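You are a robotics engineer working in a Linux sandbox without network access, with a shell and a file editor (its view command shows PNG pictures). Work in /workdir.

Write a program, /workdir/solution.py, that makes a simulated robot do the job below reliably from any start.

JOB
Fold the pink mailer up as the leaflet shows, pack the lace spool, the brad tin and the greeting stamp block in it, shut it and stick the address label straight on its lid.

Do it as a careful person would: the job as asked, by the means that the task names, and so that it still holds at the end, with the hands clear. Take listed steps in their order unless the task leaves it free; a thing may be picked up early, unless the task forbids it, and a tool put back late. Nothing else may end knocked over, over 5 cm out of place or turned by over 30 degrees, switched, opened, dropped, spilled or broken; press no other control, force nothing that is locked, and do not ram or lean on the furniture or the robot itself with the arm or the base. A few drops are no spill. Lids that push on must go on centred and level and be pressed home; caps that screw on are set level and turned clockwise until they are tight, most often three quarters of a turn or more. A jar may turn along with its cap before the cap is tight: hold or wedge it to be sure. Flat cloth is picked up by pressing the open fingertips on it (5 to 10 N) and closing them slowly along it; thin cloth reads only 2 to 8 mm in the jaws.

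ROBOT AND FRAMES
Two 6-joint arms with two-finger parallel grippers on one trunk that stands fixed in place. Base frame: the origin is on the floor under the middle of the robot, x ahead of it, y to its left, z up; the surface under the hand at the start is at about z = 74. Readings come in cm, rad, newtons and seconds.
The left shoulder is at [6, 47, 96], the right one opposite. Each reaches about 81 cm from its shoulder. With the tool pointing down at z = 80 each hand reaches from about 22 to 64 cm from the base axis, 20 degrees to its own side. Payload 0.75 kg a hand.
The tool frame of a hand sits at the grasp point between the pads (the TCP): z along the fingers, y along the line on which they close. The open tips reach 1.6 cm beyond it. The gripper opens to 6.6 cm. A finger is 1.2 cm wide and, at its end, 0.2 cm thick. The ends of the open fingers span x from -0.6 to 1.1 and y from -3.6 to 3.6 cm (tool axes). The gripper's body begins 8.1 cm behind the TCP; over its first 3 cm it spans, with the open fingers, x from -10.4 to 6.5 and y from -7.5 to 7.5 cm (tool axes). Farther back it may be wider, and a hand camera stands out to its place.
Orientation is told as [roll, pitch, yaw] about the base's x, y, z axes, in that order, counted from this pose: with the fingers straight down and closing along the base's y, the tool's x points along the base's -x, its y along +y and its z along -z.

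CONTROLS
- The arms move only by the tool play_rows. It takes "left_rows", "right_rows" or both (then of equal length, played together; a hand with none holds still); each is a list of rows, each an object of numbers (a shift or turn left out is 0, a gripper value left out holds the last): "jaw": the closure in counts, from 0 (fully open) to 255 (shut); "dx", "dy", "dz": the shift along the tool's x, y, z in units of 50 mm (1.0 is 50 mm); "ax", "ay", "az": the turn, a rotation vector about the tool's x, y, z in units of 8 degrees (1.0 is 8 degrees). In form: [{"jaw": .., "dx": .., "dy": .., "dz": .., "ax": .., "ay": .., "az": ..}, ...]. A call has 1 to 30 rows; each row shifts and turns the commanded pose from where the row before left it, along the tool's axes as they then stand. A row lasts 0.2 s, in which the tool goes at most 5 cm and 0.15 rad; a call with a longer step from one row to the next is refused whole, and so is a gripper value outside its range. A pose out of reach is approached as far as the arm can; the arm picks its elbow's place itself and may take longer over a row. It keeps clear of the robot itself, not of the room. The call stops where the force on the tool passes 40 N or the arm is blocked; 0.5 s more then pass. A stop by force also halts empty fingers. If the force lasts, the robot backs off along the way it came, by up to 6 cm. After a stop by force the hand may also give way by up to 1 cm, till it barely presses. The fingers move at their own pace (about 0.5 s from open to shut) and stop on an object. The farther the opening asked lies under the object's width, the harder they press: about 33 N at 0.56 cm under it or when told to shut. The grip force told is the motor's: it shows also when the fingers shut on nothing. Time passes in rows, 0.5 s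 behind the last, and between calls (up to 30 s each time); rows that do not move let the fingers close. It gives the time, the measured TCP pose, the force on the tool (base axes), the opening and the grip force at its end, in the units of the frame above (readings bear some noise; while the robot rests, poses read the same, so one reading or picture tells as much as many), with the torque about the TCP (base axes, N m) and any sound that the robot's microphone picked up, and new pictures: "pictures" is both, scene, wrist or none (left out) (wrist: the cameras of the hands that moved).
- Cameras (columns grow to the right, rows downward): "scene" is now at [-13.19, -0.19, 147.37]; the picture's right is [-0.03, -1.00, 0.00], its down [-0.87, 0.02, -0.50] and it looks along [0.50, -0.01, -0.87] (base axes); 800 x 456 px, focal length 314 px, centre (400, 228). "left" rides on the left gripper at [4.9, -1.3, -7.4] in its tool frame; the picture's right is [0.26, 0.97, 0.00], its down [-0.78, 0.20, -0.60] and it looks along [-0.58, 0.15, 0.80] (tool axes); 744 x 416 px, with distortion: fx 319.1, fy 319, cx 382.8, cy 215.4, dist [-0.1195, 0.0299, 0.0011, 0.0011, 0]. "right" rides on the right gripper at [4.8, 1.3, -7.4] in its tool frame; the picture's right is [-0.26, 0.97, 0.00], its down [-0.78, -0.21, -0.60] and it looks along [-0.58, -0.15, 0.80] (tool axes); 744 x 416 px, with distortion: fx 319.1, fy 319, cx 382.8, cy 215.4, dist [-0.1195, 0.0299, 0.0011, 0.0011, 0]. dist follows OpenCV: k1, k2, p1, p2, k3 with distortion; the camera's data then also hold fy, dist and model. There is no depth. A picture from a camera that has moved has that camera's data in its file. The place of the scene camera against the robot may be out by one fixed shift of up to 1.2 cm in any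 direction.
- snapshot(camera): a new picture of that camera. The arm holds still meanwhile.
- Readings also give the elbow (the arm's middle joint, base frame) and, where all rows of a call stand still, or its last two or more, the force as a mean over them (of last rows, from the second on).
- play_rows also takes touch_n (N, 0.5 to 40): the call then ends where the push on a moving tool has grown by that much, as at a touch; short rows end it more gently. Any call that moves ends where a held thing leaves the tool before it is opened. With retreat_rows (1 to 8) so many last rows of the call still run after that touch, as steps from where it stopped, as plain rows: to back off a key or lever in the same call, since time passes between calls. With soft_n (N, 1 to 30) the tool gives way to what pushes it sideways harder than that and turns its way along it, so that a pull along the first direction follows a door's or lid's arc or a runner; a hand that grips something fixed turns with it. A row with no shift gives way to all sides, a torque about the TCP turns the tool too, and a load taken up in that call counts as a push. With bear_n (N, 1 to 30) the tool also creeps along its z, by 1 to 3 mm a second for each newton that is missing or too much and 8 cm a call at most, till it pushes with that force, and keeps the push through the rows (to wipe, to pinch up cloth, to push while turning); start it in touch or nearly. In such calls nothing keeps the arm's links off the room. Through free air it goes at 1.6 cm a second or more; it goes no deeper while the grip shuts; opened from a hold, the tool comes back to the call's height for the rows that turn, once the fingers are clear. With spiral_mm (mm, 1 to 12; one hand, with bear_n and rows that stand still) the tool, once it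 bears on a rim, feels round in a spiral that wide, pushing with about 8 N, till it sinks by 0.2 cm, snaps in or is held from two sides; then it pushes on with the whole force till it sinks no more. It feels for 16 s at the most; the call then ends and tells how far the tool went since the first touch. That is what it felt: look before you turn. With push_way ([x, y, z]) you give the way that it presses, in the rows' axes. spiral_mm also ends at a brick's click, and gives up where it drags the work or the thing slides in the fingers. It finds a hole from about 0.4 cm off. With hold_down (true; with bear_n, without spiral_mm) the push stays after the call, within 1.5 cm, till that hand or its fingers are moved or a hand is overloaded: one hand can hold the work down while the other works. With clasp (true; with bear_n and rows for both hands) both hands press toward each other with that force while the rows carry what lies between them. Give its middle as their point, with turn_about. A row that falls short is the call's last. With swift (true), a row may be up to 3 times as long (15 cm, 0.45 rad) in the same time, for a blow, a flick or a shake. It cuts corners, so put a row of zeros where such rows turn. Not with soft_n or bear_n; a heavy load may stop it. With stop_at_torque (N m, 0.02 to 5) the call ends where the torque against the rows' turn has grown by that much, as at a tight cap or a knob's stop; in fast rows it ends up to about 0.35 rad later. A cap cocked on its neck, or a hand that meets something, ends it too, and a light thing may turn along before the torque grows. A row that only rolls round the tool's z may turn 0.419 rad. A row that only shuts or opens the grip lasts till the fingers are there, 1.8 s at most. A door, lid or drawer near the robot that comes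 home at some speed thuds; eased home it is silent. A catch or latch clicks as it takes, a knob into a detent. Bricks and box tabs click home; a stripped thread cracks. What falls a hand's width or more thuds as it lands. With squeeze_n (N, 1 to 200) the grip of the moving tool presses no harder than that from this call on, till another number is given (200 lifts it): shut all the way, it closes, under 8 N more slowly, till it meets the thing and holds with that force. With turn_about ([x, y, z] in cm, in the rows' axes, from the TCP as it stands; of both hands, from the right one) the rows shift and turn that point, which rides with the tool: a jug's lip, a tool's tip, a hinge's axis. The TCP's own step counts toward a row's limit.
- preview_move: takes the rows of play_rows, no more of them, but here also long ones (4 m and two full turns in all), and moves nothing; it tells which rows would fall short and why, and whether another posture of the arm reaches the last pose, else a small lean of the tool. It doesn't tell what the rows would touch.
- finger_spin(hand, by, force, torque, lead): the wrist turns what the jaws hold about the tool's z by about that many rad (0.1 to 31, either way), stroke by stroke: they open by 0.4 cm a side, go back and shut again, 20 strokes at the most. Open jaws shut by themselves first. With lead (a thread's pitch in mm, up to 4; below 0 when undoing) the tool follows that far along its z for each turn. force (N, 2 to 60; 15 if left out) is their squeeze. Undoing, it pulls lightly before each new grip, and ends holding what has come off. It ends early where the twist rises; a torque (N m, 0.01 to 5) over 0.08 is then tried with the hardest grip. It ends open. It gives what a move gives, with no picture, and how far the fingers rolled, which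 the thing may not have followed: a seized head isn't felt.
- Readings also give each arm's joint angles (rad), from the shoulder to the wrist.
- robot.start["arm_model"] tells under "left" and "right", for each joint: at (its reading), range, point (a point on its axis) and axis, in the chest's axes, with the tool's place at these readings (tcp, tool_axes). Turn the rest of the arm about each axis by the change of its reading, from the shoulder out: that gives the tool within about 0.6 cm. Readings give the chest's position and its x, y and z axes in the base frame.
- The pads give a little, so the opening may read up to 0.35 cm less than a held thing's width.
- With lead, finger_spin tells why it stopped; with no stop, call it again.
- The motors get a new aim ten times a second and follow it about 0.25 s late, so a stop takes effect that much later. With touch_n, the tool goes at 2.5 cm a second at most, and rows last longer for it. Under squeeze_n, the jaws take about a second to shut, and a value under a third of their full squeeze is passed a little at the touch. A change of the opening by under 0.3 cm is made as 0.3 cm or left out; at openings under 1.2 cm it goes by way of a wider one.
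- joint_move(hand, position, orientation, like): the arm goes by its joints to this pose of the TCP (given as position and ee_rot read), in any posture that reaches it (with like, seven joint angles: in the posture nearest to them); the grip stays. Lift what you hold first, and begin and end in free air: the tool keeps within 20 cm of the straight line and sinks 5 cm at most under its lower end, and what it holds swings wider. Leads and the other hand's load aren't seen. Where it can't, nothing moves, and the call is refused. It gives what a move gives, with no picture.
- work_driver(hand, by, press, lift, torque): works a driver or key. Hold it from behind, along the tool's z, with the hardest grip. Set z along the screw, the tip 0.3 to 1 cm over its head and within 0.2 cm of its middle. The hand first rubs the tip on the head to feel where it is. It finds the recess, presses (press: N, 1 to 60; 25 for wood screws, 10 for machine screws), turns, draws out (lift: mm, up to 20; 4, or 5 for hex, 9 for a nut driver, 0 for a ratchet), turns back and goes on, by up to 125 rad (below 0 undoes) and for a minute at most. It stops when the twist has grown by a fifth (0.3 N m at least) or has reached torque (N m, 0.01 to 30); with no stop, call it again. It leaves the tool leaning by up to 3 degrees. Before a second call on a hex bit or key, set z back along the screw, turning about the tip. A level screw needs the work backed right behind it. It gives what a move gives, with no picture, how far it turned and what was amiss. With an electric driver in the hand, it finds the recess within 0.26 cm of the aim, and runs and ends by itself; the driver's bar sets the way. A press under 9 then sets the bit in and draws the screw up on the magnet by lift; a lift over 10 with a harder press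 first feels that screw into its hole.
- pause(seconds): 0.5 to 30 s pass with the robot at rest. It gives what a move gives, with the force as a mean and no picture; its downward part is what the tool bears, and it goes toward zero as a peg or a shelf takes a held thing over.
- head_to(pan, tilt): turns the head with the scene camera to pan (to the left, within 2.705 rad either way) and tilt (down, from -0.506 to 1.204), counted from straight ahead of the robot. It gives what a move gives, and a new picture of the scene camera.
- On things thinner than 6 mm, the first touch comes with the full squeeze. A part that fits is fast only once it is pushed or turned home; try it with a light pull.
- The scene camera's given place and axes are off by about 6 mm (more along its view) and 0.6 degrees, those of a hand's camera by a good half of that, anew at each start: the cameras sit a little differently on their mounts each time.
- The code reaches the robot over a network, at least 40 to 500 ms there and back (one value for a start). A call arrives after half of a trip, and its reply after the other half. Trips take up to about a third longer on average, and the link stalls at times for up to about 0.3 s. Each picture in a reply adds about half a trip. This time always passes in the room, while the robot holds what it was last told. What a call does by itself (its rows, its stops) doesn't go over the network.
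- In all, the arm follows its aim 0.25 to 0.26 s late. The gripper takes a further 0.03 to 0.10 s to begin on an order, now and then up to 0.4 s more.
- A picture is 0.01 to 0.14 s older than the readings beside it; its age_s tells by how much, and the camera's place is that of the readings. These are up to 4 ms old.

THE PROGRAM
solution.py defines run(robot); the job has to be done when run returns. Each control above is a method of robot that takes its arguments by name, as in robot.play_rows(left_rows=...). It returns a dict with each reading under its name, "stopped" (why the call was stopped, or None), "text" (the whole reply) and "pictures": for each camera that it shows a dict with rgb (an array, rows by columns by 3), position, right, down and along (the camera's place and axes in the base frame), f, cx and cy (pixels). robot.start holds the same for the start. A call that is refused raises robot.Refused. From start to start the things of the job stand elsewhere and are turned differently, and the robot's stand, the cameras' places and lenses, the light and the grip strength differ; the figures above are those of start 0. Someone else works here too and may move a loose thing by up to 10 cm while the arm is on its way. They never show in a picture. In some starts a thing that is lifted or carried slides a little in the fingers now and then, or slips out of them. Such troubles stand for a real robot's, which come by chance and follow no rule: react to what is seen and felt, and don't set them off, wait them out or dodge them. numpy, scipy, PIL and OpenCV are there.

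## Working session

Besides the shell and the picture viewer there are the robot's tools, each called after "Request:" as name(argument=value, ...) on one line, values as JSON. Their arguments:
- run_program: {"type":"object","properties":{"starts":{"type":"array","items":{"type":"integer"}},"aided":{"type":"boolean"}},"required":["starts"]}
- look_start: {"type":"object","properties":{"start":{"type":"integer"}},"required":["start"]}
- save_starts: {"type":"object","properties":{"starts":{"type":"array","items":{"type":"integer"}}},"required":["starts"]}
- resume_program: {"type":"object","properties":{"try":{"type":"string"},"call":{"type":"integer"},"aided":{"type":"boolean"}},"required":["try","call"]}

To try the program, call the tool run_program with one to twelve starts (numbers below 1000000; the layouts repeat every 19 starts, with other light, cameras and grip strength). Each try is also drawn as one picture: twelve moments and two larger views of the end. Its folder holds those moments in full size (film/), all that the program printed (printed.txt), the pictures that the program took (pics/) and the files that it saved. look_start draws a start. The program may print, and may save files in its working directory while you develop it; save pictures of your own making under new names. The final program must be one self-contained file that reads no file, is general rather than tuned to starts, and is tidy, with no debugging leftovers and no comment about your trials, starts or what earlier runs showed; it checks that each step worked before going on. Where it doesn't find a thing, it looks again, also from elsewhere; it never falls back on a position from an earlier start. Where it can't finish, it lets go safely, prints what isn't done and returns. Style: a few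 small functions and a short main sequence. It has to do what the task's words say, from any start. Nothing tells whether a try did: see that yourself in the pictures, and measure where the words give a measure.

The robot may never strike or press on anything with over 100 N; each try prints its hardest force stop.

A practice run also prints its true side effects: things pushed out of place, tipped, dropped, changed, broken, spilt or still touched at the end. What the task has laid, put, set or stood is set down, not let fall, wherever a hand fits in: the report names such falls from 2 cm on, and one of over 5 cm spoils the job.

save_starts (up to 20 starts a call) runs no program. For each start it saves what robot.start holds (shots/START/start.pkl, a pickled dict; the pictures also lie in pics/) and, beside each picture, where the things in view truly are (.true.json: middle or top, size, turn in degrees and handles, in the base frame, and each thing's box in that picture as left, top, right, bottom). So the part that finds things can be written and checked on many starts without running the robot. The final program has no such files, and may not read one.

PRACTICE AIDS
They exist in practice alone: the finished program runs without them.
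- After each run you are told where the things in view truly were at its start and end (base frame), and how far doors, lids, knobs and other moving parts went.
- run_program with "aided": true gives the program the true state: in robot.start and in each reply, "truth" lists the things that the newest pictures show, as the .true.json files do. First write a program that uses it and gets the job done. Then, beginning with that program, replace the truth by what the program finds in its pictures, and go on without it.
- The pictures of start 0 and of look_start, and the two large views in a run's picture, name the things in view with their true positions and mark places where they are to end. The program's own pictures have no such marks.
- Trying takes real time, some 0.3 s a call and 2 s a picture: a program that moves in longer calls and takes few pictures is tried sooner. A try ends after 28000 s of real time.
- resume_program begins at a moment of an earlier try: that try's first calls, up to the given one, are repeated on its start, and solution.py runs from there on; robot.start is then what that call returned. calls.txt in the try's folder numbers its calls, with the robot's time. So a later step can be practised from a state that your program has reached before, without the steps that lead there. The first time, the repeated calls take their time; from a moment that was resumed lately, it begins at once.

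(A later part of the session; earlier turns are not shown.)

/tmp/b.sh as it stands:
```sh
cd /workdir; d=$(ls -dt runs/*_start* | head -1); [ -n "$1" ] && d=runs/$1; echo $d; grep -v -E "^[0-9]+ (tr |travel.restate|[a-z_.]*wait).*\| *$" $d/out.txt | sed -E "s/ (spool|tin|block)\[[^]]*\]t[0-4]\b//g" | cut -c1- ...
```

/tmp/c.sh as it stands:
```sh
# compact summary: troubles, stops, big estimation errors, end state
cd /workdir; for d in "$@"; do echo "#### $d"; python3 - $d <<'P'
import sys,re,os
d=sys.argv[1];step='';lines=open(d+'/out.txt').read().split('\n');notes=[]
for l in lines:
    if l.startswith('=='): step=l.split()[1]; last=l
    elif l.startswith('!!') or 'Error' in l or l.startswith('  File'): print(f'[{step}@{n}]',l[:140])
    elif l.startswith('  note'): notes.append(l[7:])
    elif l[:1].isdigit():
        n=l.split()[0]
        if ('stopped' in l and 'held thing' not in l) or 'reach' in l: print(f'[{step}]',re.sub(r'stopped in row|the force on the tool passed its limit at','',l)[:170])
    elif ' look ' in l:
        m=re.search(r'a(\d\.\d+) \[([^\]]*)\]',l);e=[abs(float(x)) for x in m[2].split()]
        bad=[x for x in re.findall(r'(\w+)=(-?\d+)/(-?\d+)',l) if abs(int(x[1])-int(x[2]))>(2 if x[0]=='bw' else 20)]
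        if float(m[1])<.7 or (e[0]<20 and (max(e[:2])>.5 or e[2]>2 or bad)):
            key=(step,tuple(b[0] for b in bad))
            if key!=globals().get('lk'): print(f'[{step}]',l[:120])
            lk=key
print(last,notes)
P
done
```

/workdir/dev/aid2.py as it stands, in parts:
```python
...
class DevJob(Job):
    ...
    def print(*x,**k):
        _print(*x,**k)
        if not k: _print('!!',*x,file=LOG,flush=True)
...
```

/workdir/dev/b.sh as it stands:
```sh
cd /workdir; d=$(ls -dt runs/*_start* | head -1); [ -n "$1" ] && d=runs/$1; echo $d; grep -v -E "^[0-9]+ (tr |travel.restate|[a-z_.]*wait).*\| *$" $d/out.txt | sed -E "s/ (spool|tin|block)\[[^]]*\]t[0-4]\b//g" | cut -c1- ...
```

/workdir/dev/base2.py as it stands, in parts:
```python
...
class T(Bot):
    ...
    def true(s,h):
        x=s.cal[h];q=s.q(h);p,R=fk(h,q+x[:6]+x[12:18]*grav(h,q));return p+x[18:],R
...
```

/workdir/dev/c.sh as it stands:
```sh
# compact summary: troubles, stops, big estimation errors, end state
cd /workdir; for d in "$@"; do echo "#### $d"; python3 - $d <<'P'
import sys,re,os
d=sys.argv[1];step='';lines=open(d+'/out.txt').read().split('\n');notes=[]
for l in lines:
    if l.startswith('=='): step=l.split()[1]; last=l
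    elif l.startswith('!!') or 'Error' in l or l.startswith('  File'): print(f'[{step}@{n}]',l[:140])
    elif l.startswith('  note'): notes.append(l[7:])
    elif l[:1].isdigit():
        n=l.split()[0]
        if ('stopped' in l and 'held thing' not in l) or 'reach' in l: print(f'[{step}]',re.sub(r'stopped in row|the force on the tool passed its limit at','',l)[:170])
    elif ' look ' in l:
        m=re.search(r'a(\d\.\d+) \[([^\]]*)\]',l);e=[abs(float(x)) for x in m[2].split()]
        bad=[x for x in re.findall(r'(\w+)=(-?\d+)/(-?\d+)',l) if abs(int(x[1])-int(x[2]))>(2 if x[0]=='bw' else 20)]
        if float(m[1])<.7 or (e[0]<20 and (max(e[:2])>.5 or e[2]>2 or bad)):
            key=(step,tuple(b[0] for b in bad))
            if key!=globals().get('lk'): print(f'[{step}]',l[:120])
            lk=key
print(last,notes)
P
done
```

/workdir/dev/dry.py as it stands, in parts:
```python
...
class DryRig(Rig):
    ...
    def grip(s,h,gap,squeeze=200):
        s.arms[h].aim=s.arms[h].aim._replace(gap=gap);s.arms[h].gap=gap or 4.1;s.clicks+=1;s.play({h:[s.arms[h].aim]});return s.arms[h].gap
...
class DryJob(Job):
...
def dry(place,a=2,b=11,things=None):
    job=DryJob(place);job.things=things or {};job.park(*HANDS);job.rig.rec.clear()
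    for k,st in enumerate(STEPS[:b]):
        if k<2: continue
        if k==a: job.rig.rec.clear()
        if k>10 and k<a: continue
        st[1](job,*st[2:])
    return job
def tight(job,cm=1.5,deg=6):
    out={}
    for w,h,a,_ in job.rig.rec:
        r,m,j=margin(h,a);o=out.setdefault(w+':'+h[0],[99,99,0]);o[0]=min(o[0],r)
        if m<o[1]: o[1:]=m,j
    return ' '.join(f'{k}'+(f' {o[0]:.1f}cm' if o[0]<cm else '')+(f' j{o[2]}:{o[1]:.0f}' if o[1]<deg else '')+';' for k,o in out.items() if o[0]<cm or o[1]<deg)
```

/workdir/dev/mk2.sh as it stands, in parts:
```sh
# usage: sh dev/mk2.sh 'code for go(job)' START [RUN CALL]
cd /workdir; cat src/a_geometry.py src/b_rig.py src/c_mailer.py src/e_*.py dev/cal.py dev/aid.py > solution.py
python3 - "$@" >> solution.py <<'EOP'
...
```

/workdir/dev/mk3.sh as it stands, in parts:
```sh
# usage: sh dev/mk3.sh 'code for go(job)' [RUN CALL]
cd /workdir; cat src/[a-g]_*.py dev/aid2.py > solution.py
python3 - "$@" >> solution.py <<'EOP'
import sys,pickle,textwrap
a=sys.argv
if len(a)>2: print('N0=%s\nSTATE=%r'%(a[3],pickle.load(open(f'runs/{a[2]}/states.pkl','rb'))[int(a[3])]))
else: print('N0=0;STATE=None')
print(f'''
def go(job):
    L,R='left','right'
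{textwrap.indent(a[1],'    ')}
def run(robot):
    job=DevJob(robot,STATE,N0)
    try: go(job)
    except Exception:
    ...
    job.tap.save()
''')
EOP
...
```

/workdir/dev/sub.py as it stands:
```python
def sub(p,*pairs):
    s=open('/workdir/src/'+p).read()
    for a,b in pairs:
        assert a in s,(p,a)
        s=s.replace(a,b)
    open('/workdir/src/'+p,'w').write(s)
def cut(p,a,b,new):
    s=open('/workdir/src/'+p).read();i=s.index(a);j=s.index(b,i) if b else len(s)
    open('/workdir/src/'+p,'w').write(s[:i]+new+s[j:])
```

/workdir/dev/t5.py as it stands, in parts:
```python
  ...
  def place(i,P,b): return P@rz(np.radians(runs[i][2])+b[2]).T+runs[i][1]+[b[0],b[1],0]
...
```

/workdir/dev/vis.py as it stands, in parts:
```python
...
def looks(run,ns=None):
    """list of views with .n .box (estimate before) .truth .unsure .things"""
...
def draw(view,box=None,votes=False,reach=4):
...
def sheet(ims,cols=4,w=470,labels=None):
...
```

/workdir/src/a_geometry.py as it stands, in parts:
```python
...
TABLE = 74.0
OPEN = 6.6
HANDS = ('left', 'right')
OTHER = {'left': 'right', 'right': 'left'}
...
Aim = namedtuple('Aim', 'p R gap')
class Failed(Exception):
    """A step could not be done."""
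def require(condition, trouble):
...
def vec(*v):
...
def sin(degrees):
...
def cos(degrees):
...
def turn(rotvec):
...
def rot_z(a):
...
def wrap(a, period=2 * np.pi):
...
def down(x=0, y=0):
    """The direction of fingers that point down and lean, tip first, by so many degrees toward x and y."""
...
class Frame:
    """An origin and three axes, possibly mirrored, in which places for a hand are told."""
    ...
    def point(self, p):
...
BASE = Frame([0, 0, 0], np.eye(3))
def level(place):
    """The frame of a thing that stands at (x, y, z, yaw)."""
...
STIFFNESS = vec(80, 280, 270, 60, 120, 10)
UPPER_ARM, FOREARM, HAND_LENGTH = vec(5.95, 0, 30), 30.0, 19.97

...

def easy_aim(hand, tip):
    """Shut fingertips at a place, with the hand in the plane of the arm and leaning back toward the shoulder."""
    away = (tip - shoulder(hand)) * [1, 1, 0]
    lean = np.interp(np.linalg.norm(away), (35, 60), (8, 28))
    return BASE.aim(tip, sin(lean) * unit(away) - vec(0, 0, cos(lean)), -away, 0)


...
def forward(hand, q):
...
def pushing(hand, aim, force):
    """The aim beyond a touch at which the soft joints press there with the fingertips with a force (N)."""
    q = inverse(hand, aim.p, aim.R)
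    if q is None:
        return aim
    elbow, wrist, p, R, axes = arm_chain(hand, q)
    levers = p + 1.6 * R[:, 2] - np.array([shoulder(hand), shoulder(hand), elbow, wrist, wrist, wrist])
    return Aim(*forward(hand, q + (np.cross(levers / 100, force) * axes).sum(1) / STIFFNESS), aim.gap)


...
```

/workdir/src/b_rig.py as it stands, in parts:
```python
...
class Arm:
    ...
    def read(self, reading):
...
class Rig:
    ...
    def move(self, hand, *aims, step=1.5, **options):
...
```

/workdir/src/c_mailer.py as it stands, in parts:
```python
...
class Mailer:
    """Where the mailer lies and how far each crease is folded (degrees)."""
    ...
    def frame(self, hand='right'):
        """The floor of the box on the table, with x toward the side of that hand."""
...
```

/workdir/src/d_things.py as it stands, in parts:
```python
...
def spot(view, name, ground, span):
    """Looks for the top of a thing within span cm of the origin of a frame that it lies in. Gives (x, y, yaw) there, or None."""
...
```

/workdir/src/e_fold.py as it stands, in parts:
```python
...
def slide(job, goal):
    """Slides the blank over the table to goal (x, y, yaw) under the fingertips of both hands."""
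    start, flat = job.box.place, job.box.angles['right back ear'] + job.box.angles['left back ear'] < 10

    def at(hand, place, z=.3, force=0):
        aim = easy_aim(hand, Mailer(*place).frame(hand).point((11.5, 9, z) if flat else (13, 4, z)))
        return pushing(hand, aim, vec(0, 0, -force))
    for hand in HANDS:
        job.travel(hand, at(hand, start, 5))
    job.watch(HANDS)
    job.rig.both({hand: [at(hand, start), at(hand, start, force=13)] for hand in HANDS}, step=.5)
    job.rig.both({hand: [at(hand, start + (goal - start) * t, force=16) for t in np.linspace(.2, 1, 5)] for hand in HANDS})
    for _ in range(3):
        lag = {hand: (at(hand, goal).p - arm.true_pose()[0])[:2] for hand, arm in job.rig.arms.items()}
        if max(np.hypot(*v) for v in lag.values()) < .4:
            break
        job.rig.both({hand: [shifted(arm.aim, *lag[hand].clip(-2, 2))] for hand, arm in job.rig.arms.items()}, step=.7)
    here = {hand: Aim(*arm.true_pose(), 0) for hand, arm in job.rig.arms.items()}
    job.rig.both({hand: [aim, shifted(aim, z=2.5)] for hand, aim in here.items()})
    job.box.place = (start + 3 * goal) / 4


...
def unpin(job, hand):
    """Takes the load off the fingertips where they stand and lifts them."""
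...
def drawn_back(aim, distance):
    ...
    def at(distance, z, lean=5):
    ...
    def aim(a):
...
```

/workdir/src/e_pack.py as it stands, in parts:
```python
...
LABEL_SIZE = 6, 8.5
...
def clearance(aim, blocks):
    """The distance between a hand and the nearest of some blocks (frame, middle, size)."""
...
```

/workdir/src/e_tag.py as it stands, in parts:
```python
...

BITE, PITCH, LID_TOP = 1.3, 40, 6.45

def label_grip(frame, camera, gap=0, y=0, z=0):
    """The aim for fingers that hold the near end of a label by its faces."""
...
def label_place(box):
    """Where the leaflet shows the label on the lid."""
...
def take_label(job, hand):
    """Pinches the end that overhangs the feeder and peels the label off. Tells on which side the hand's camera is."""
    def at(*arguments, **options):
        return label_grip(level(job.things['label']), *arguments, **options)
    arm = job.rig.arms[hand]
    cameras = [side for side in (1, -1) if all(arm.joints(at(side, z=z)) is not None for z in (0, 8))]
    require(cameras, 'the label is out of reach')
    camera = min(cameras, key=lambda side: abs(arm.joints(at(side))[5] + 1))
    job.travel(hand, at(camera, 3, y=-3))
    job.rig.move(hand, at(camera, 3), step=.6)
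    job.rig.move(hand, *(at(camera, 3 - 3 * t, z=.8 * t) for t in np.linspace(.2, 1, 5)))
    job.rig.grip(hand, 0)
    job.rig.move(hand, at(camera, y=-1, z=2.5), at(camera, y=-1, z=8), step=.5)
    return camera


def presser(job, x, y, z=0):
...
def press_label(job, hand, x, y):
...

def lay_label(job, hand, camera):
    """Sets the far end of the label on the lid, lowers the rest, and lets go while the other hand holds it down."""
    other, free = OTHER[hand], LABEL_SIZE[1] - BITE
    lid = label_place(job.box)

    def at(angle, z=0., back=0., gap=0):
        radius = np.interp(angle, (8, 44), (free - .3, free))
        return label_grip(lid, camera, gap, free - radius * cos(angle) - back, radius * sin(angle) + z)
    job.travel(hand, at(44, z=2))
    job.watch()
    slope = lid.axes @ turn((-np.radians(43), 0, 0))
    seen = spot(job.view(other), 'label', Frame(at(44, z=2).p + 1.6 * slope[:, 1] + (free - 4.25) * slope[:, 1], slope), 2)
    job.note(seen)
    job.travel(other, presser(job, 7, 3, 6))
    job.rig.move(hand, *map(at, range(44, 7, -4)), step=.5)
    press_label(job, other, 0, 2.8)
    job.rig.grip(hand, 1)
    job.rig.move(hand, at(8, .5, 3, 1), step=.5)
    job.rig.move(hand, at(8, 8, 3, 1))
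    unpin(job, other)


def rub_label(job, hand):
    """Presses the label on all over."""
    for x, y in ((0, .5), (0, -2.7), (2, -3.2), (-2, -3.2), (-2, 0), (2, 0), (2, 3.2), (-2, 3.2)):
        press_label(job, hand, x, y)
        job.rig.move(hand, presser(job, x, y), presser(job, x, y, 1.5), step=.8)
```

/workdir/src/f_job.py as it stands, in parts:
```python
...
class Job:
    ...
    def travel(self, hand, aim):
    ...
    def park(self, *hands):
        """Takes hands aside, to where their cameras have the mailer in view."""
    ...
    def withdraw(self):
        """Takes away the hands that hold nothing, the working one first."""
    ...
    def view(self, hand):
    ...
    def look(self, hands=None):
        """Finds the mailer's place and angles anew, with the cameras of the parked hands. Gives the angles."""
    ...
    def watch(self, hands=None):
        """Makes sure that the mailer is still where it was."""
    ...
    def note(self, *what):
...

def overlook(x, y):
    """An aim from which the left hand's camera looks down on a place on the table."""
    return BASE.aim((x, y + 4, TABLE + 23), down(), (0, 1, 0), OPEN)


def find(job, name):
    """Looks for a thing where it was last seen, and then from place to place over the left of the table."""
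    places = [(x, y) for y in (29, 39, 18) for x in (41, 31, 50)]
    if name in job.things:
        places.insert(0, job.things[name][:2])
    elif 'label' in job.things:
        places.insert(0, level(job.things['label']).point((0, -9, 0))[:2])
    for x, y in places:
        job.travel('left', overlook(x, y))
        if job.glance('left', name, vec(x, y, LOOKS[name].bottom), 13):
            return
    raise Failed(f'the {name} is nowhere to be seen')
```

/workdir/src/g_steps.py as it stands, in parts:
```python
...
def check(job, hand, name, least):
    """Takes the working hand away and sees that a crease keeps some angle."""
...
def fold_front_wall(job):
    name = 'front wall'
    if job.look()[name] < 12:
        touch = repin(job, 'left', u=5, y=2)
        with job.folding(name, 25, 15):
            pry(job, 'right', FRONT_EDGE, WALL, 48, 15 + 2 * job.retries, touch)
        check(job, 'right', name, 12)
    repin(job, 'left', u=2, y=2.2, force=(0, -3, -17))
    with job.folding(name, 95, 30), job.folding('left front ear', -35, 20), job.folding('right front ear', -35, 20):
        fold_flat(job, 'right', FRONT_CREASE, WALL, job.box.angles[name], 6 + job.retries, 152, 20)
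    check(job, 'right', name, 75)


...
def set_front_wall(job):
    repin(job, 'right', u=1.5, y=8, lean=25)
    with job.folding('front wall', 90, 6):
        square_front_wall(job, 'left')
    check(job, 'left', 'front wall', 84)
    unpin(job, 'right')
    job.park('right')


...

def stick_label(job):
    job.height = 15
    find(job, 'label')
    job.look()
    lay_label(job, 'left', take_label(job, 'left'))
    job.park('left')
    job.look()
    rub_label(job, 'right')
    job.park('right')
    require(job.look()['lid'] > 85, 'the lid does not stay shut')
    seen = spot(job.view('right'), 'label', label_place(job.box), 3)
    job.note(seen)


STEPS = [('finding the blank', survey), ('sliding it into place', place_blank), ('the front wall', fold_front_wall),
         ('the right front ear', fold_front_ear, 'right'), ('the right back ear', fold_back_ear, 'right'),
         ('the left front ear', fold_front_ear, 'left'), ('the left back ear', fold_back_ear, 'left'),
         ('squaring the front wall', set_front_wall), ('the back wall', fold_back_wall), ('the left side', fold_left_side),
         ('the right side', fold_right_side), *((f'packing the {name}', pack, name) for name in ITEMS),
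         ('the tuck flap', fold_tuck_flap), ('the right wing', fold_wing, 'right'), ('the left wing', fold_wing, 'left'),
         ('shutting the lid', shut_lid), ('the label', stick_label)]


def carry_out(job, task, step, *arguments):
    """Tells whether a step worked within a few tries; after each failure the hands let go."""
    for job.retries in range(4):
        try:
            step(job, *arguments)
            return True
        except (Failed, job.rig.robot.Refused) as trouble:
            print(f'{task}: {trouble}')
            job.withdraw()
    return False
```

```bash
cd /workdir; sh /tmp/c.sh $(ls -d runs/*_start* | tail -4)
```

```text
#### runs/080_start1
[1] 49 slide.both l [11.8 8.8 1] e[-5 7.3 3.3] F[2 -7 2] w0.0 r [10.8 9.3 0.6] e[7.5 -7.1 2.2] F[0 -2 9] w0.2 |  box[33.3 -5.8 -126 0]  3 (right hand):  65 N (t
[1] 67 slide.both l [11.9 8.3 1.1] e[-2.2 5.7 3.3] F[2 -7 2] w0.0 r [10.6 9.6 0.6] e[3 -5.5 2.2] F[-4 1 1] w0.0 |  box[35 -4 -117 0]  4 (right hand):  43 N (t
[1] 85 slide.both l [11.7 8.8 0.9] e[-1.9 4.9 3.1] F[2 -5 2] w0.0 r [11 9.4 0.6] e[2.1 -5.5 2.2] F[-5 2 1] w0.0 |  box[35.2 -3.8 -115 0]  3 (right hand):  41 N (t
[1] 103 slide.both l [11.8 8.8 1.1] e[-1.3 4.4 3.3] F[1 -6 2] w0.0 r [10.6 9.6 0.6] e[0.7 -4.6 2.2] F[-5 3 1] w0.0 |  box[35.4 -3.8 -110 0]  3 (right hand):  50 N (t
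[16]   461 look l a0.81 [0.6 0.3 1.2] lwt=90/80 liw=90/99 rlw=114/103
== end at call 535 ['None', '[-0.14  0.14  2.5 ]']
#### runs/080_start3
[1] 51 slide.both l [11.2 10.3 0.5] e[1.3 -3.3 2.7] F[8 -9 23] w0.2 r [11.7 9.5 0.5] e[-3.6 -4.7 2.1] F[-1 2 4] w0.0 |  box[32.2 -2.7 -93 0]  3 (left hand):  45 N (th
[1] 69 slide.both l [11.3 9.5 0.5] e[0.8 -3.1 2.8] F[-3 3 4] w0.1 r [11.7 9.4 0.4] e[-3.1 -3.6 2] F[1 0 6] w0.0 |  box[33 -3.4 -91 0]  3 (left hand):  40 N (th
[1] 87 slide.both l [11 10.9 0.6] e[0.4 -1.1 2.8] F[-6 5 1] w0.0 r [12.1 10.4 0.5] e[-2.5 -1.8 2.1] F[-2 4 2] w0.0 |  box[34.8 -4 -91 0]  4 (left hand):  40 N (th
[3]   153 look lr a0.68 [-0.3 -0.1 0.5] 
[9@306] !! the left side: the tabs of the left side have not clicked in
[9] 315 fold_side.roll_side l [6.9 -0.1 6.8] e[-1.3 0.6 6] F[-4 2 5] w5.4 | low=57 lfe=108 lwt=55 liw=62 box[39.3 -5.4 -94 0]  7 (left hand):  40 N (th
[9] 318 fold_side.roll_side l [5.8 -0.1 6] e[-4.6 1.7 7.9] F[-1 0 2] w0.0 | fw=89 low=77 lfe=104 lwt=37 liw=82  3 (left hand):  44 N (th
[9] 322 fold_side.roll_side l [7.9 -1.4 1.5] e[-2.6 0.5 3.4] F[-1 0 -1] w0.0 | fw=86 low=88 lfe=89 lwt=58 liw=101 rbe=79 box[39 -3.6 -98 0]  9 (left hand):  41 N (th
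[9] 331 roll_side.grip l [7.1 -0.2 3.1] e[-3.3 1.7 5] F[-4 2 2] w2.0 | liw=100 box[41.2 -3.3 -109 1]  left hand out of reach, approached as far as the arm can: row 1 (row 1: 
[9@334] !! the left side: the tabs of the left side have not clicked in
[9]   341 look l a0.92 [-0.4 -0.3 0.6] fw=85/75 low=48/86 lwt=8/31 liw=50/94 rbe=89/59
[9]   343 look l a0.92 [-0.4 -0.3 0.5] fw=87/75 low=48/86 liw=52/94 rbe=88/61
[9@342] !! the left side: a place is out of the left arm's reach
[9@347] !! the left side: a place is out of the left arm's reach
[9@352] !! NOT DONE the left side
== 9 the left side from call 273 []
#### runs/080_start4
[1] 49 slide.both l [11 9.7 0.7] e[-0.5 -6.5 3.1] F[-4 3 3] w0.1 r [11.8 9.6 0.6] e[-1.4 -1.5 2.1] F[0 4 2] w0.0 |  box[32.6 -10 -79 0]  4 (left hand):  40 N (th
[1] 67 slide.both l [10.9 9.9 0.7] e[-1.2 -5.6 3.1] F[-6 4 2] w0.0 r [11.7 9.5 0.6] e[-0.8 -0.8 2.1] F[-1 3 4] w0.0 |  box[33.4 -10.2 -79 0]  3 (left hand):  41 N (th
[1] 85 slide.both l [11 9.5 0.7] e[-1.3 -5.1 3.1] F[-7 4 2] w0.0 r [11.7 9.5 0.6] e[-0.5 0.3 2.1] F[0 2 2] w0.0 |  box[34.4 -10.5 -77 0]  3 (left hand):  40 N (th
[1] 103 slide.both l [11.1 9.5 0.7] e[-1.5 -4.5 3.1] F[-3 2 2] w0.1 r [11.6 9.3 0.6] e[-0.3 0.9 2.1] F[1 1 4] w0.0 |  box[35 -10.6 -78 0]  3 (left hand):  40 N (th
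[1] 121 slide.both l [11 9.5 0.7] e[-2 -3.8 3.1] F[-6 4 1] w0.0 r [11.6 9.3 0.6] e[0.1 1.3 2.1] F[-1 2 1] w0.0 |  box[35.6 -10.7 -78 0]  4 (left hand):  40 N (th
[1@143] !! sliding it into place: the blank does not slide into place
[2] 166 pry.both l [4.9 2 0.7] e[-0.6 4.1 4] F[-1 1 3] w0.0 r [-3.6 -8.4 0.6] e[-1.8 -4.2 -0.5] F[1 -1 2] w6.6 |   7 (left hand): the arm was blocked (hand on something outsi
[2@171] !! the front wall: the front wall does not stay up
[2]   188 look lr a0.68 [-0.4 0.1 0.2] 
[2] 218 pry.both l [4.9 2.1 0.7] e[-0.4 4.4 4] F[0 1 3] w0.0 r [-3.5 -8.4 0.6] e[-2 -4.9 -0.6] F[2 -1 1] w6.6 |   7 (left hand): the arm was blocked (hand on something outsid
[2@223] !! the front wall: the front wall does not stay up
[2] 270 pry.both l [5 2 0.7] e[-0.3 4.7 4.1] F[1 0 2] w0.0 r [-3.6 -8.3 0.6] e[-2.4 -5.2 -0.7] F[1 0 1] w6.6 |   5 (left hand): the arm was blocked (hand on something outside
[2@275] !! the front wall: the front wall does not stay up
[2] 322 pry.both l [5 2 0.6] e[-0.1 5.1 4.1] F[3 3 29] w0.0 r [-3.3 -8.2 0.6] e[-2.4 -5.7 -0.8] F[-5 -11 -3] w6.6 |  box[38.1 -7.5 -90 0]  left hand out of reach, approached 
[2] 324 pry.both l [6.5 3.8 0.7] e[0.1 2.9 2.9] F[0 2 2] w0.0 r [-1.1 -3.8 6.4] e[2.4 6.4 1.4] F[5 -2 0] w6.6 |   7 (left hand):  40 N (th
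[2] 343 slide.both l [9.9 7.8 0.6] e[2.3 7.9 3] F[3 -2 2] w0.0 r [14 0.1 0.3] e[1.3 1.9 1.8] F[0 0 3] w0.0 |   5 (left hand): the arm was blocked (hand on something outside);
[3]   396 look r a0.90 [-0.6 -0.1 0.7] 
[9]   547 look l a0.85 [-0.4 0.3 0.8] low=47/86 lwt=0/9
[9] 556 roll_side.grip l [9.2 -0.7 0.5] e[-1.4 1.2 2.6] F[3 -2 2] w2.0 | lwt=75 liw=104  1 (left hand):  54 N (th
[9] 561 roll_side.grip l [9.1 -0.7 0.5] e[-1.5 1.1 2.6] F[3 -2 3] w2.0 |   1 (left hand):  61 N (th heard: click, click
[9]   569 look l a0.84 [-0.6 0.1 0.3] 
[10]   570 look l a0.82 [-0.6 0.2 0.1] 
[18] 748 tr l [25.2 -7.9 9.9] e[0.1 -0.1 1.9] F[-1 0 1] w3.0 |   left hand out of reach, approached as far as the arm can: row 3 (row 3: the arm would meet the robot's body; s
[18@748] !! the label: the left arm was stopped on its way
[18] 749 withdraw.release l [25.3 -7.9 9.8] e[0 0 0] F[-1 0 2] w3.0 |   left hand out of reach, approached as far as the arm can: row 1 (row 1: the arm would meet the robot's 
[18] 759 tr l [25.2 -7.8 9.9] e[0.1 -0.1 1.8] F[0 0 1] w3.0 |   left hand out of reach, approached as far as the arm can: row 3 (row 3: the arm would meet the robot's body; sh
[18@759] !! the label: the left arm was stopped on its way
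[18] 760 withdraw.release l [25.2 -7.8 9.8] e[0 0 0] F[0 0 2] w3.0 |   left hand out of reach, approached as far as the arm can: row 1 (row 1: the arm would meet the robot's b
[18] 770 tr l [25.1 -7.8 9.8] e[0 -0.1 1.8] F[0 -1 2] w3.0 |   left hand out of reach, approached as far as the arm can: row 3 (row 3: the arm would meet the robot's body; sho
[18@770] !! the label: the left arm was stopped on its way
[18] 771 withdraw.release l [25.1 -7.8 9.8] e[0 0 0] F[0 0 2] w3.0 |   left hand out of reach, approached as far as the arm can: row 1 (row 1: the arm would meet the robot's b
[18] 781 tr l [25.3 -7.9 9.8] e[0.1 -0.2 1.8] F[-1 0 1] w3.0 |   left hand out of reach, approached as far as the arm can: row 3 (row 3: the arm would meet the robot's body; s
[18@781] !! the label: the left arm was stopped on its way
[18] 782 withdraw.release l [25.3 -7.9 9.8] e[0 0 0] F[0 0 1] w3.0 |   left hand out of reach, approached as far as the arm can: row 1 (row 1: the arm would meet the robot's b
[18@787] !! NOT DONE the label
== 18 the label from call 741 []
#### runs/080_start5
[1] 49 slide.both l [11.5 9.1 0.5] e[-4.5 -0.5 2.8] F[0 0 5] w0.0 r [11 9.3 0.6] e[4.8 -12 2.1] F[-1 1 6] w0.1 |  box[29 -3.7 -118 0]  3 (right hand):  61 N (t
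[1] 67 slide.both l [11.4 9.2 0.5] e[-3.4 -0.2 2.8] F[0 0 3] w0.0 r [11.4 9.2 0.6] e[2.9 -9.6 2.2] F[-3 1 -1] w0.0 |   3 (right hand):  51 N (t
[1] 85 slide.both l [11.5 9.1 0.5] e[-2.4 0.1 2.8] F[0 -1 4] w0.0 r [11.3 9.3 0.6] e[1.4 -7.7 2.2] F[-4 3 2] w0.1 |   3 (right hand):  54 N (t
[1] 103 slide.both l [11.6 9.1 0.5] e[-1.7 0.5 2.8] F[-1 2 0] w0.0 r [11.1 9.5 0.6] e[-0.1 -5.1 2.2] F[-4 5 0] w0.0 |  box[33.8 -5 -104 0]  3 (right hand):  47 N (t
[1] 121 slide.both l [11.5 9.2 0.4] e[-1.5 1.1 2.8] F[0 0 4] w0.0 r [11.1 9.5 0.6] e[-0.5 -3.5 2.1] F[9 -11 26] w0.2 |  box[34.7 -5.4 -101 0]  3 (right hand):  57 N (t
[1] 139 slide.both l [11.5 9 0.5] e[-1.1 1.6 2.8] F[0 1 1] w0.0 r [11.2 9.3 0.6] e[-1.1 -0.9 2.2] F[-1 3 0] w0.0 |  box[36.3 -6.1 -96 0]  4 (right hand):  40 N (t
[1@141] !! sliding it into place: the blank does not slide into place
[2] 181 pry.both l [4.8 1.8 0.6] e[-0.5 3.8 3.8] F[0 0 0] w0.0 r [-3.4 -8.6 0.5] e[-1.7 -4.5 -0.5] F[5 -2 1] w6.6 |   5 (left hand): the arm was blocked (hand on something ou
[2] 182 fold_front_wall.pry r [-2 -4.2 1] e[-0.8 -1.5 -3.6] F[-3 2 -3] w6.6 |  box[41.2 -7.4 -91 0]  right hand out of reach, approached as far as the arm can: row 9 (row 9: 
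[2@186] !! the front wall: the front wall does not stay up
[2]   203 look lr a0.67 [0 0.1 0.6] 
[2] 233 pry.both l [5 2 0.6] e[-0.2 4.3 3.9] F[-1 0 0] w0.0 r [-3.4 -8.6 0.5] e[-2 -5 -0.6] F[3 -2 1] w6.6 |   8 (left hand): the arm was blocked (hand on something outside);
[2] 234 fold_front_wall.pry r [-2.1 -4.3 1.1] e[-1.2 -2.1 -3.5] F[-1 0 -3] w6.6 |  box[41 -7.2 -90 0]  right hand out of reach, approached as far as the arm can: row 9 (row 9
[2@238] !! the front wall: the front wall does not stay up
[2] 286 pry.both l [4.9 2 0.5] e[-0.2 4.7 3.9] F[-4 7 20] w0.0 r [-3.4 -8.6 0.5] e[-2.3 -5.6 -0.7] F[-4 -9 2] w6.6 |   left hand out of reach, approached as far as the arm ca
[2] 288 pry.both l [6.4 3.9 0.6] e[0.1 3 2.8] F[0 2 -1] w0.0 r [-1 -3.1 6.1] e[2.5 7.1 1.1] F[4 -2 0] w6.6 | fw=32  6 (left hand):  45 N (th
[3]   377 look lr a0.67 [0 0.1 0.6] 
[9]   517 look l a0.86 [0.2 0 0.3] low=45/90 rbe=100/90
[9] 525 roll_side.grip l [9.4 -0.8 0.3] e[-1.2 0.9 2.3] F[-1 0 5] w2.0 | lwt=81 liw=100  1 (left hand):  53 N (th heard: click, click
[10] 562 roll_side.grip r [9.3 -0.9 0.5] e[-1 0.9 1.5] F[1 -1 4] w2.0 | riw=103 rwt=77  1 (right hand):  49 N (t
== end at call 752 ['None', 'None']
```

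```bash
cd /workdir; sh /tmp/b.sh 080_start3 900 | grep -E "fold_flat|pin l" | head -7 | cut -c1-130;  sh /tmp/b.sh 080_start3 900 | awk '/^== 7/{f=1} f' | grep -v "grip\|unpin\|swing" | head -44 | cut -c1-150
```

```text
120 repin.pin l [5 2.1 0.6] e[-1.1 1.1 2.6] F[0 1 19] w0.0 |  
130 repin.unpin l [8 1.8 5.6] e[0 0 0] F[-3 5 -4] w0.0 |  
135 repin.pin l [1.9 2.3 0.5] e[-0.9 2.3 3.2] F[-2 3 20] w0.0 |  
139 fold_front_wall.fold_flat r [2.9 -0.1 4.1] e[-1.3 -1.5 0.1] F[0 -7 4] w6.6 | fw=111 box[38.5 -5.2 -86 0] 
140 fold_front_wall.fold_flat r [3 1.1 3.4] e[-1.2 -0.8 0.5] F[-1 -6 12] w6.6 | fw=138 lfe=-6 rfe=-6 
141 fold_flat.wait | lfe=-10 rfe=-10 
142 fold_front_wall.fold_flat r [3.5 -4.6 8.7] e[0 0.3 0.1] F[-3 3 -4] w6.6 | fw=86 lfe=-1 rfe=-1 
== 7 squaring the front wall from call 231
  233 look l a0.95 [-0.2 -0.1 0.3] lfe=89/81
  235 look l a0.93 [-0.2 -0.1 0.3] lfe=90/81
237 repin.pin r [1.5 7.8 0.3] e[-1.1 1.1 2.4] F[-1 1 18] w0.0 |  
  238 look l a0.99 [-0.2 -0.1 0.3] lfe=90/81
240 set_front_wall.square_front_wall l [3.6 -8.4 5.1] e[0.1 0.1 0.1] F[-7 3 -2] w0.0 | fw=84 
  242 look l a0.99 [-0.3 0 0.2] fw=84/84 lfe=90/81 lbe=97/89
== 8 the back wall from call 244
  246 look lr a0.96 [-0.2 0 0.2] lfe=90/81
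  248 look r a0.97 [-0.2 -0.1 0] lfe=89/81
250 repin.pin l [1.9 0.9 0.5] e[-1.7 1 3.1] F[-3 3 21] w0.0 |  
  251 look r a0.96 [-0.2 -0.1 0.1] lfe=90/81
255 crease_back_wall.wait | rbe=90 
258 crease_back_wall.let_go r [8.9 6.4 9.7] e[0 0.2 0.1] F[0 0 -2] w2.5 |  
  260 look r a0.96 [-0.3 -0.2 0.1] bw=30/29 lfe=90/81
262 fold_back_wall.raise_back_wall r [9.2 7.4 4.4] e[0.2 0.2 -0.3] F[-5 9 -3] w3.0 |  
  270 look l a0.85 [-0.2 -0.1 -0.1] bw=87/87
  271 look l a0.84 [-0.2 -0.1 -0.1] 
272 fold_back_wall.trim_back_wall r [8.9 2.6 3.7] e[-0.2 0.1 0.3] F[-1 0 6] w0.2 |  
  273 look l a0.79 [-0.2 -0.1 -0.1] 
== 9 the left side from call 273
  274 look l a0.81 [-0.2 -0.1 0] 
276 fold_side.raise_side r [9.8 2.5 3.6] e[-0.2 0.1 0.3] F[-4 1 1] w0.2 | row=15 rbe=87 box[38 -5.2 -91 15] 
277 fold_side.raise_side l [23 -1.5 3.7] e[0.1 0 -0.1] F[0 1 2] w0.0 |  
278 fold_side.raise_side l [18.9 -1.1 11.5] e[0.2 0.4 0.2] F[1 1 -4] w0.0 | low=17 lwt=11 liw=10 box[38.1 -5.3 -92 15] 
279 fold_side.raise_side l [17.6 -1.2 8] e[0.1 0.3 0] F[4 -3 2] w0.0 r [9.1 3 3.6] e[0.1 0.6 0.3] F[3 -1 6] w0.2 | low=43 row=1 box[38.3 -5.1 -91 0] 
280 fold_side.raise_side l [8.4 -1.1 10.9] e[0.3 0.3 0.1] F[5 -3 1] w0.0 | low=90 lfe=90 liw=8 rbe=89 box[38.2 -5.2 -90 0] 
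281 fold_side.raise_side l [20.8 -1.5 7] e[0 0 0.1] F[-3 4 -2] w0.0 | low=43 lwt=1 liw=1 
282 tr l [21.3 -0.5 19.3] e[0 0 0.3] F[0 0 -3] w6.6 | fw=81 bw=88 
  283 look l a0.86 [-0.1 -0.1 0] low=44/43
  284 look l a0.84 [-0.1 -0.1 0] 
286 fold_side.roll_side l [13.2 -0.5 10.4] e[0.1 0.2 -0.1] F[6 -3 1] w6.5 | low=88 lwt=5 liw=4 box[38.4 -5.5 -90 0] 
287 fold_side.roll_side l [8.2 -0.8 5.5] e[-0.4 -0.1 0.4] F[5 -4 4] w6.0 | lwt=74 liw=38 rbe=92 box[38.1 -5.6 -88 0] 
288 fold_side.roll_side l [8.1 -0.5 0.9] e[-0.3 0.1 0.2] F[4 -2 3] w2.9 | lwt=67 liw=97 
289 fold_side.roll_side l [8.9 -0.5 0.9] e[0 0 -0.3] F[4 -3 -1] w0.8/33 | low=90 liw=112 box[38.2 -5.4 -89 0] 
290 fold_side.roll_side l [9 -0.5 0.8] e[-1.6 1.3 2.7] F[-5 4 21] w0.8/32 | rbe=90 
292 fold_side.roll_side l [8.8 -0.4 1.5] e[-0.2 0.1 0.1] F[-3 1 -3] w2.0 | lwt=63 liw=108 box[38.1 -5.2 -90 0] 
293 fold_side.roll_side l [8.9 -0.2 1.5] e[0 0.3 0.3] F[9 -7 6] w0.8/33 | lwt=66 liw=114 
294 fold_side.roll_side l [8.9 -0.2 1.5] e[-1.7 1.6 3.4] F[-5 4 29] w0.8/33 |  
296 fold_side.roll_side l [8.6 -0.4 1.4] e[-0.4 0.1 0] F[-2 1 -3] w2.0 | lwt=62 liw=108 
297 fold_side.roll_side l [8.9 -0.1 1.4] e[0 0.4 0.2] F[5 -2 3] w0.8/11 | lwt=66 liw=114 box[38.5 -5.4 -91 0] 
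298 fold_side.roll_side l [8.9 -0.3 1.1] e[-1.6 1.5 3] F[-2 2 21] w0.8/32 | lwt=68 liw=112 
300 fold_side.roll_side l [8.7 -0.3 1.6] e[-0.3 0.2 0.2] F[-4 0 -3] w2.0 | lwt=62 liw=108 
301 fold_side.roll_side l [8.9 0 1.6] e[0 0.5 0.4] F[3 -2 6] w0.8/32 | lwt=66 liw=114 
```

```bash
cd /workdir && python3 - <<'E'
exec(open('dev/sub.py').read())
sub('a_geometry.py',("""    return Aim(*forward(hand, q + (np.cross(levers / 100, force) * axes).sum(1) / STIFFNESS), aim.gap)""",
"""    give = (np.cross(levers / 100, force) * axes).sum(1) / STIFFNESS
    return Aim(*forward(hand, q + give / max(1, np.linalg.norm(forward(hand, q + give)[0] - p) / FARTHEST_PUSH)), aim.gap)"""),
("UPPER_ARM, FOREARM,","FARTHEST_PUSH = 4.9\nUPPER_ARM, FOREARM,"),("(35, 60), (8, 28)","(52, 64), (2, 26)"))
sub('e_fold.py',("at(hand, start, force=13)","at(hand, start, force=8)"),("force=16) for t in np.linspace(.2, 1, 5)] for hand in HANDS})","force=9) for t in np.linspace(.2, 1, 5)] for hand in HANDS}, step=1)"))
sub('g_steps.py',("force=(0, -3, -17)","force=(0, -5, -18)"),("check(job, 'right', name, 75)","check(job, 'right', name, 90 - job.retries)"),("check(job, 'left', 'front wall', 84)","check(job, 'left', 'front wall', 87 - 3 * job.retries)"))
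sub('e_tag.py',("BITE, PITCH, LID_TOP = 1.3, 40,","BITE, PITCH, LID_TOP = 1.3, 42,"),("""    job.travel(hand, at(camera, 3, y=-3))
    job.rig.move(hand, at(camera, 3), step=.6)
    job.rig.move(hand, *(at(camera, 3 - 3 * t, z=.8 * t) for t in np.linspace(.2, 1, 5)))
""","""    job.travel(hand, drawn_back(at(camera, 3, z=.2), 3.5))
    job.rig.move(hand, at(camera, 3, z=.2), step=.6)
    job.rig.move(hand, *(at(camera, 3 - 3 * t, z=.2 + .6 * t) for t in np.linspace(.2, 1, 5)))
"""))
E
cat >> /tmp/reach.py <<'E'
exec(open('dev/dry.py').read())
for s in range(19):
    for f in glob.glob(f'shots/{s}/pics/*.true.json'):
        for x in json.load(open(f))['things']:
            if x['name']=='pink mailer': place=vec(*x['centre'][:2],x['yaw'])
    job=DryJob((37.1,-7.7,-90));job.park(*HANDS);job.rig.rec.clear();job.box=Mailer(*place)
    for a in job.rig.arms.values(): a.true_pose=lambda q=None,a=a:a.aim[:2]
    slide(job,job.place)
    print('S',s,tight(job,1,4),min(round(clearance(a,[(BASE,(-2,0,78),(40,200,10.6))]),1) for w,h,a,_ in job.rig.rec))
E
python3 /tmp/reach.py | grep ^S | tr '\n' ' '; python3 - <<'E'
exec(open('dev/vis.py').read())
ims=[]
for r in ('080_start5','080_start1'):
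    D=pickle.load(open(f'runs/{r}/looks.pkl','rb'));ns=[d['n'] for d in D]
    V=looks(r,[ns[-5],ns[-1]]);ims+=[draw(v) for v in V]
sheet(ims,2,700)
E
```

```text
S 0  5.8 S 1  7.8 S 2  5.1 S 3  14.1 S 4  11.6 S 5  5.3 S 6  7.3 S 7  4.8 S 8  4.8 S 9  9.9 S 10  2.6 S 11  11.0 S 12  8.0 S 13  3.2 S 14  12.5 S 15  8.9 S 16  11.3 S 17  9.6 S 18  8.3 
```

View /workdir/v/a.png

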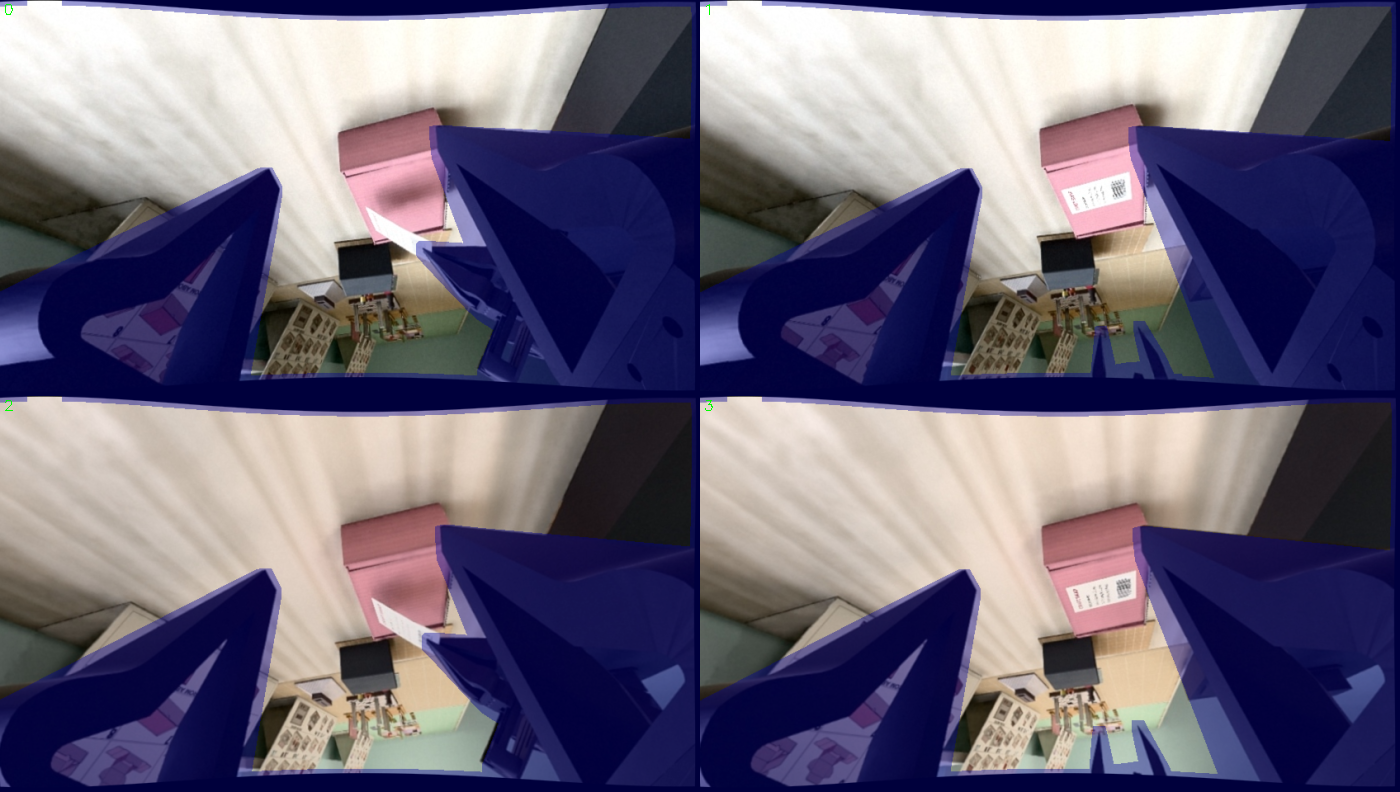

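```bash
cd /workdir && python3 - <<'E'
exec(open('dev/sub.py').read())
sub('a_geometry.py',("def easy_aim(",'''def viewpoint(frame, lean, camera, distance):
    """An aim from which the hand's camera sees the origin of a frame clear of the open fingers."""
    R = frame.aim((0, 0, 0), down(*lean), camera, OPEN).R
    return Aim(frame.origin - R @ vec(-3, 0, distance), R, OPEN)


def easy_aim('''))
cut('f_job.py','def overlook','def find(','')
sub('f_job.py',("job.travel('left', overlook(x, y))","job.travel('left', viewpoint(level((x, y, TABLE, 0)), (0, 0), (0, 1, 0), 25))"))
cut('e_tag.py','def lay_label','def rub_label','''def see_label(job, hand, frame):
    """Where the label lies in a frame over the box (x, y, yaw), as a hand sees it from above."""
    for lean in (-8, -20), (-15, -5):
        job.travel(hand, viewpoint(level((*frame.origin, job.box.place[2])), lean, (1, 0, 0), 14))
        seen = spot(job.view(hand), 'label', frame, 2.5)
        if seen is not None:
            return vec(*seen[:2], wrap(seen[2], 360))
    raise Failed('the label is not where it should be')


def lay_label(job, hand, camera):
    """Sets the far end of the label on the lid, lowers the rest, and lets go while the other hand holds it down."""
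    other, free, hang = OTHER[hand], LABEL_SIZE[1] - BITE, PITCH + 3
    lid = label_place(job.box)

    def at(angle, z=0., back=0., gap=0):
        radius = np.interp(angle, (8, hang), (free - .3, free))
        return label_grip(lid, camera, gap, free - radius * cos(angle) - back, radius * sin(angle) + z)
    job.travel(hand, at(hang, z=2))
    job.watch()
    middle = lid.point(vec(0, 1 - cos(hang), sin(hang)) * LABEL_SIZE[1] / 2 + (0, 0, 2))
    x, y, yaw = see_label(job, other, Frame(middle, lid.axes @ turn((-np.radians(hang), 0, 0))))
    job.note(vec(x, y, yaw))
    axes = lid.axes @ rot_z(-np.radians(yaw))
    lid = Frame(lid.origin - axes @ vec(x, 0, 0), axes)
    job.travel(other, presser(job, 7, 3, 6))
    job.rig.move(hand, at(hang, z=2), *map(at, np.linspace(hang, 8, 10)), step=.5)
    press_label(job, other, 0, 2.8)
    job.rig.grip(hand, 1)
    job.holding.clear()
    job.rig.move(hand, at(8, .5, 3, 1), step=.5)
    job.rig.move(hand, at(8, 8, 3, 1))
    unpin(job, other)


''')
cut('g_steps.py','def stick_label','STEPS = ','''def stick_label(job):
    job.height = 15
    if not job.holding:
        find(job, 'label')
        job.holding['left'] = take_label(job, 'left')
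    job.park('right')
    job.look()
    lay_label(job, 'left', job.holding['left'])


def finish_label(job):
    job.park('left')
    job.look()
    rub_label(job, 'right')
    x, y, yaw = see_label(job, 'right', label_place(job.box))
    job.note(vec(x, y, yaw))
    job.park('right')
    require(job.look()['lid'] > 85, 'the lid does not stay shut')
    require(abs(yaw) < 8, 'the label is not straight')


''')
sub('g_steps.py',("('the label', stick_label)]","('the label', stick_label), ('pressing the label on', finish_label)]"))
sub('g_steps.py',("""            job.withdraw()
    return False""","""            job.withdraw()
    return False"""))
E
sh dev/mk3.sh 'steps(job)'
```

```text
(no output)
```

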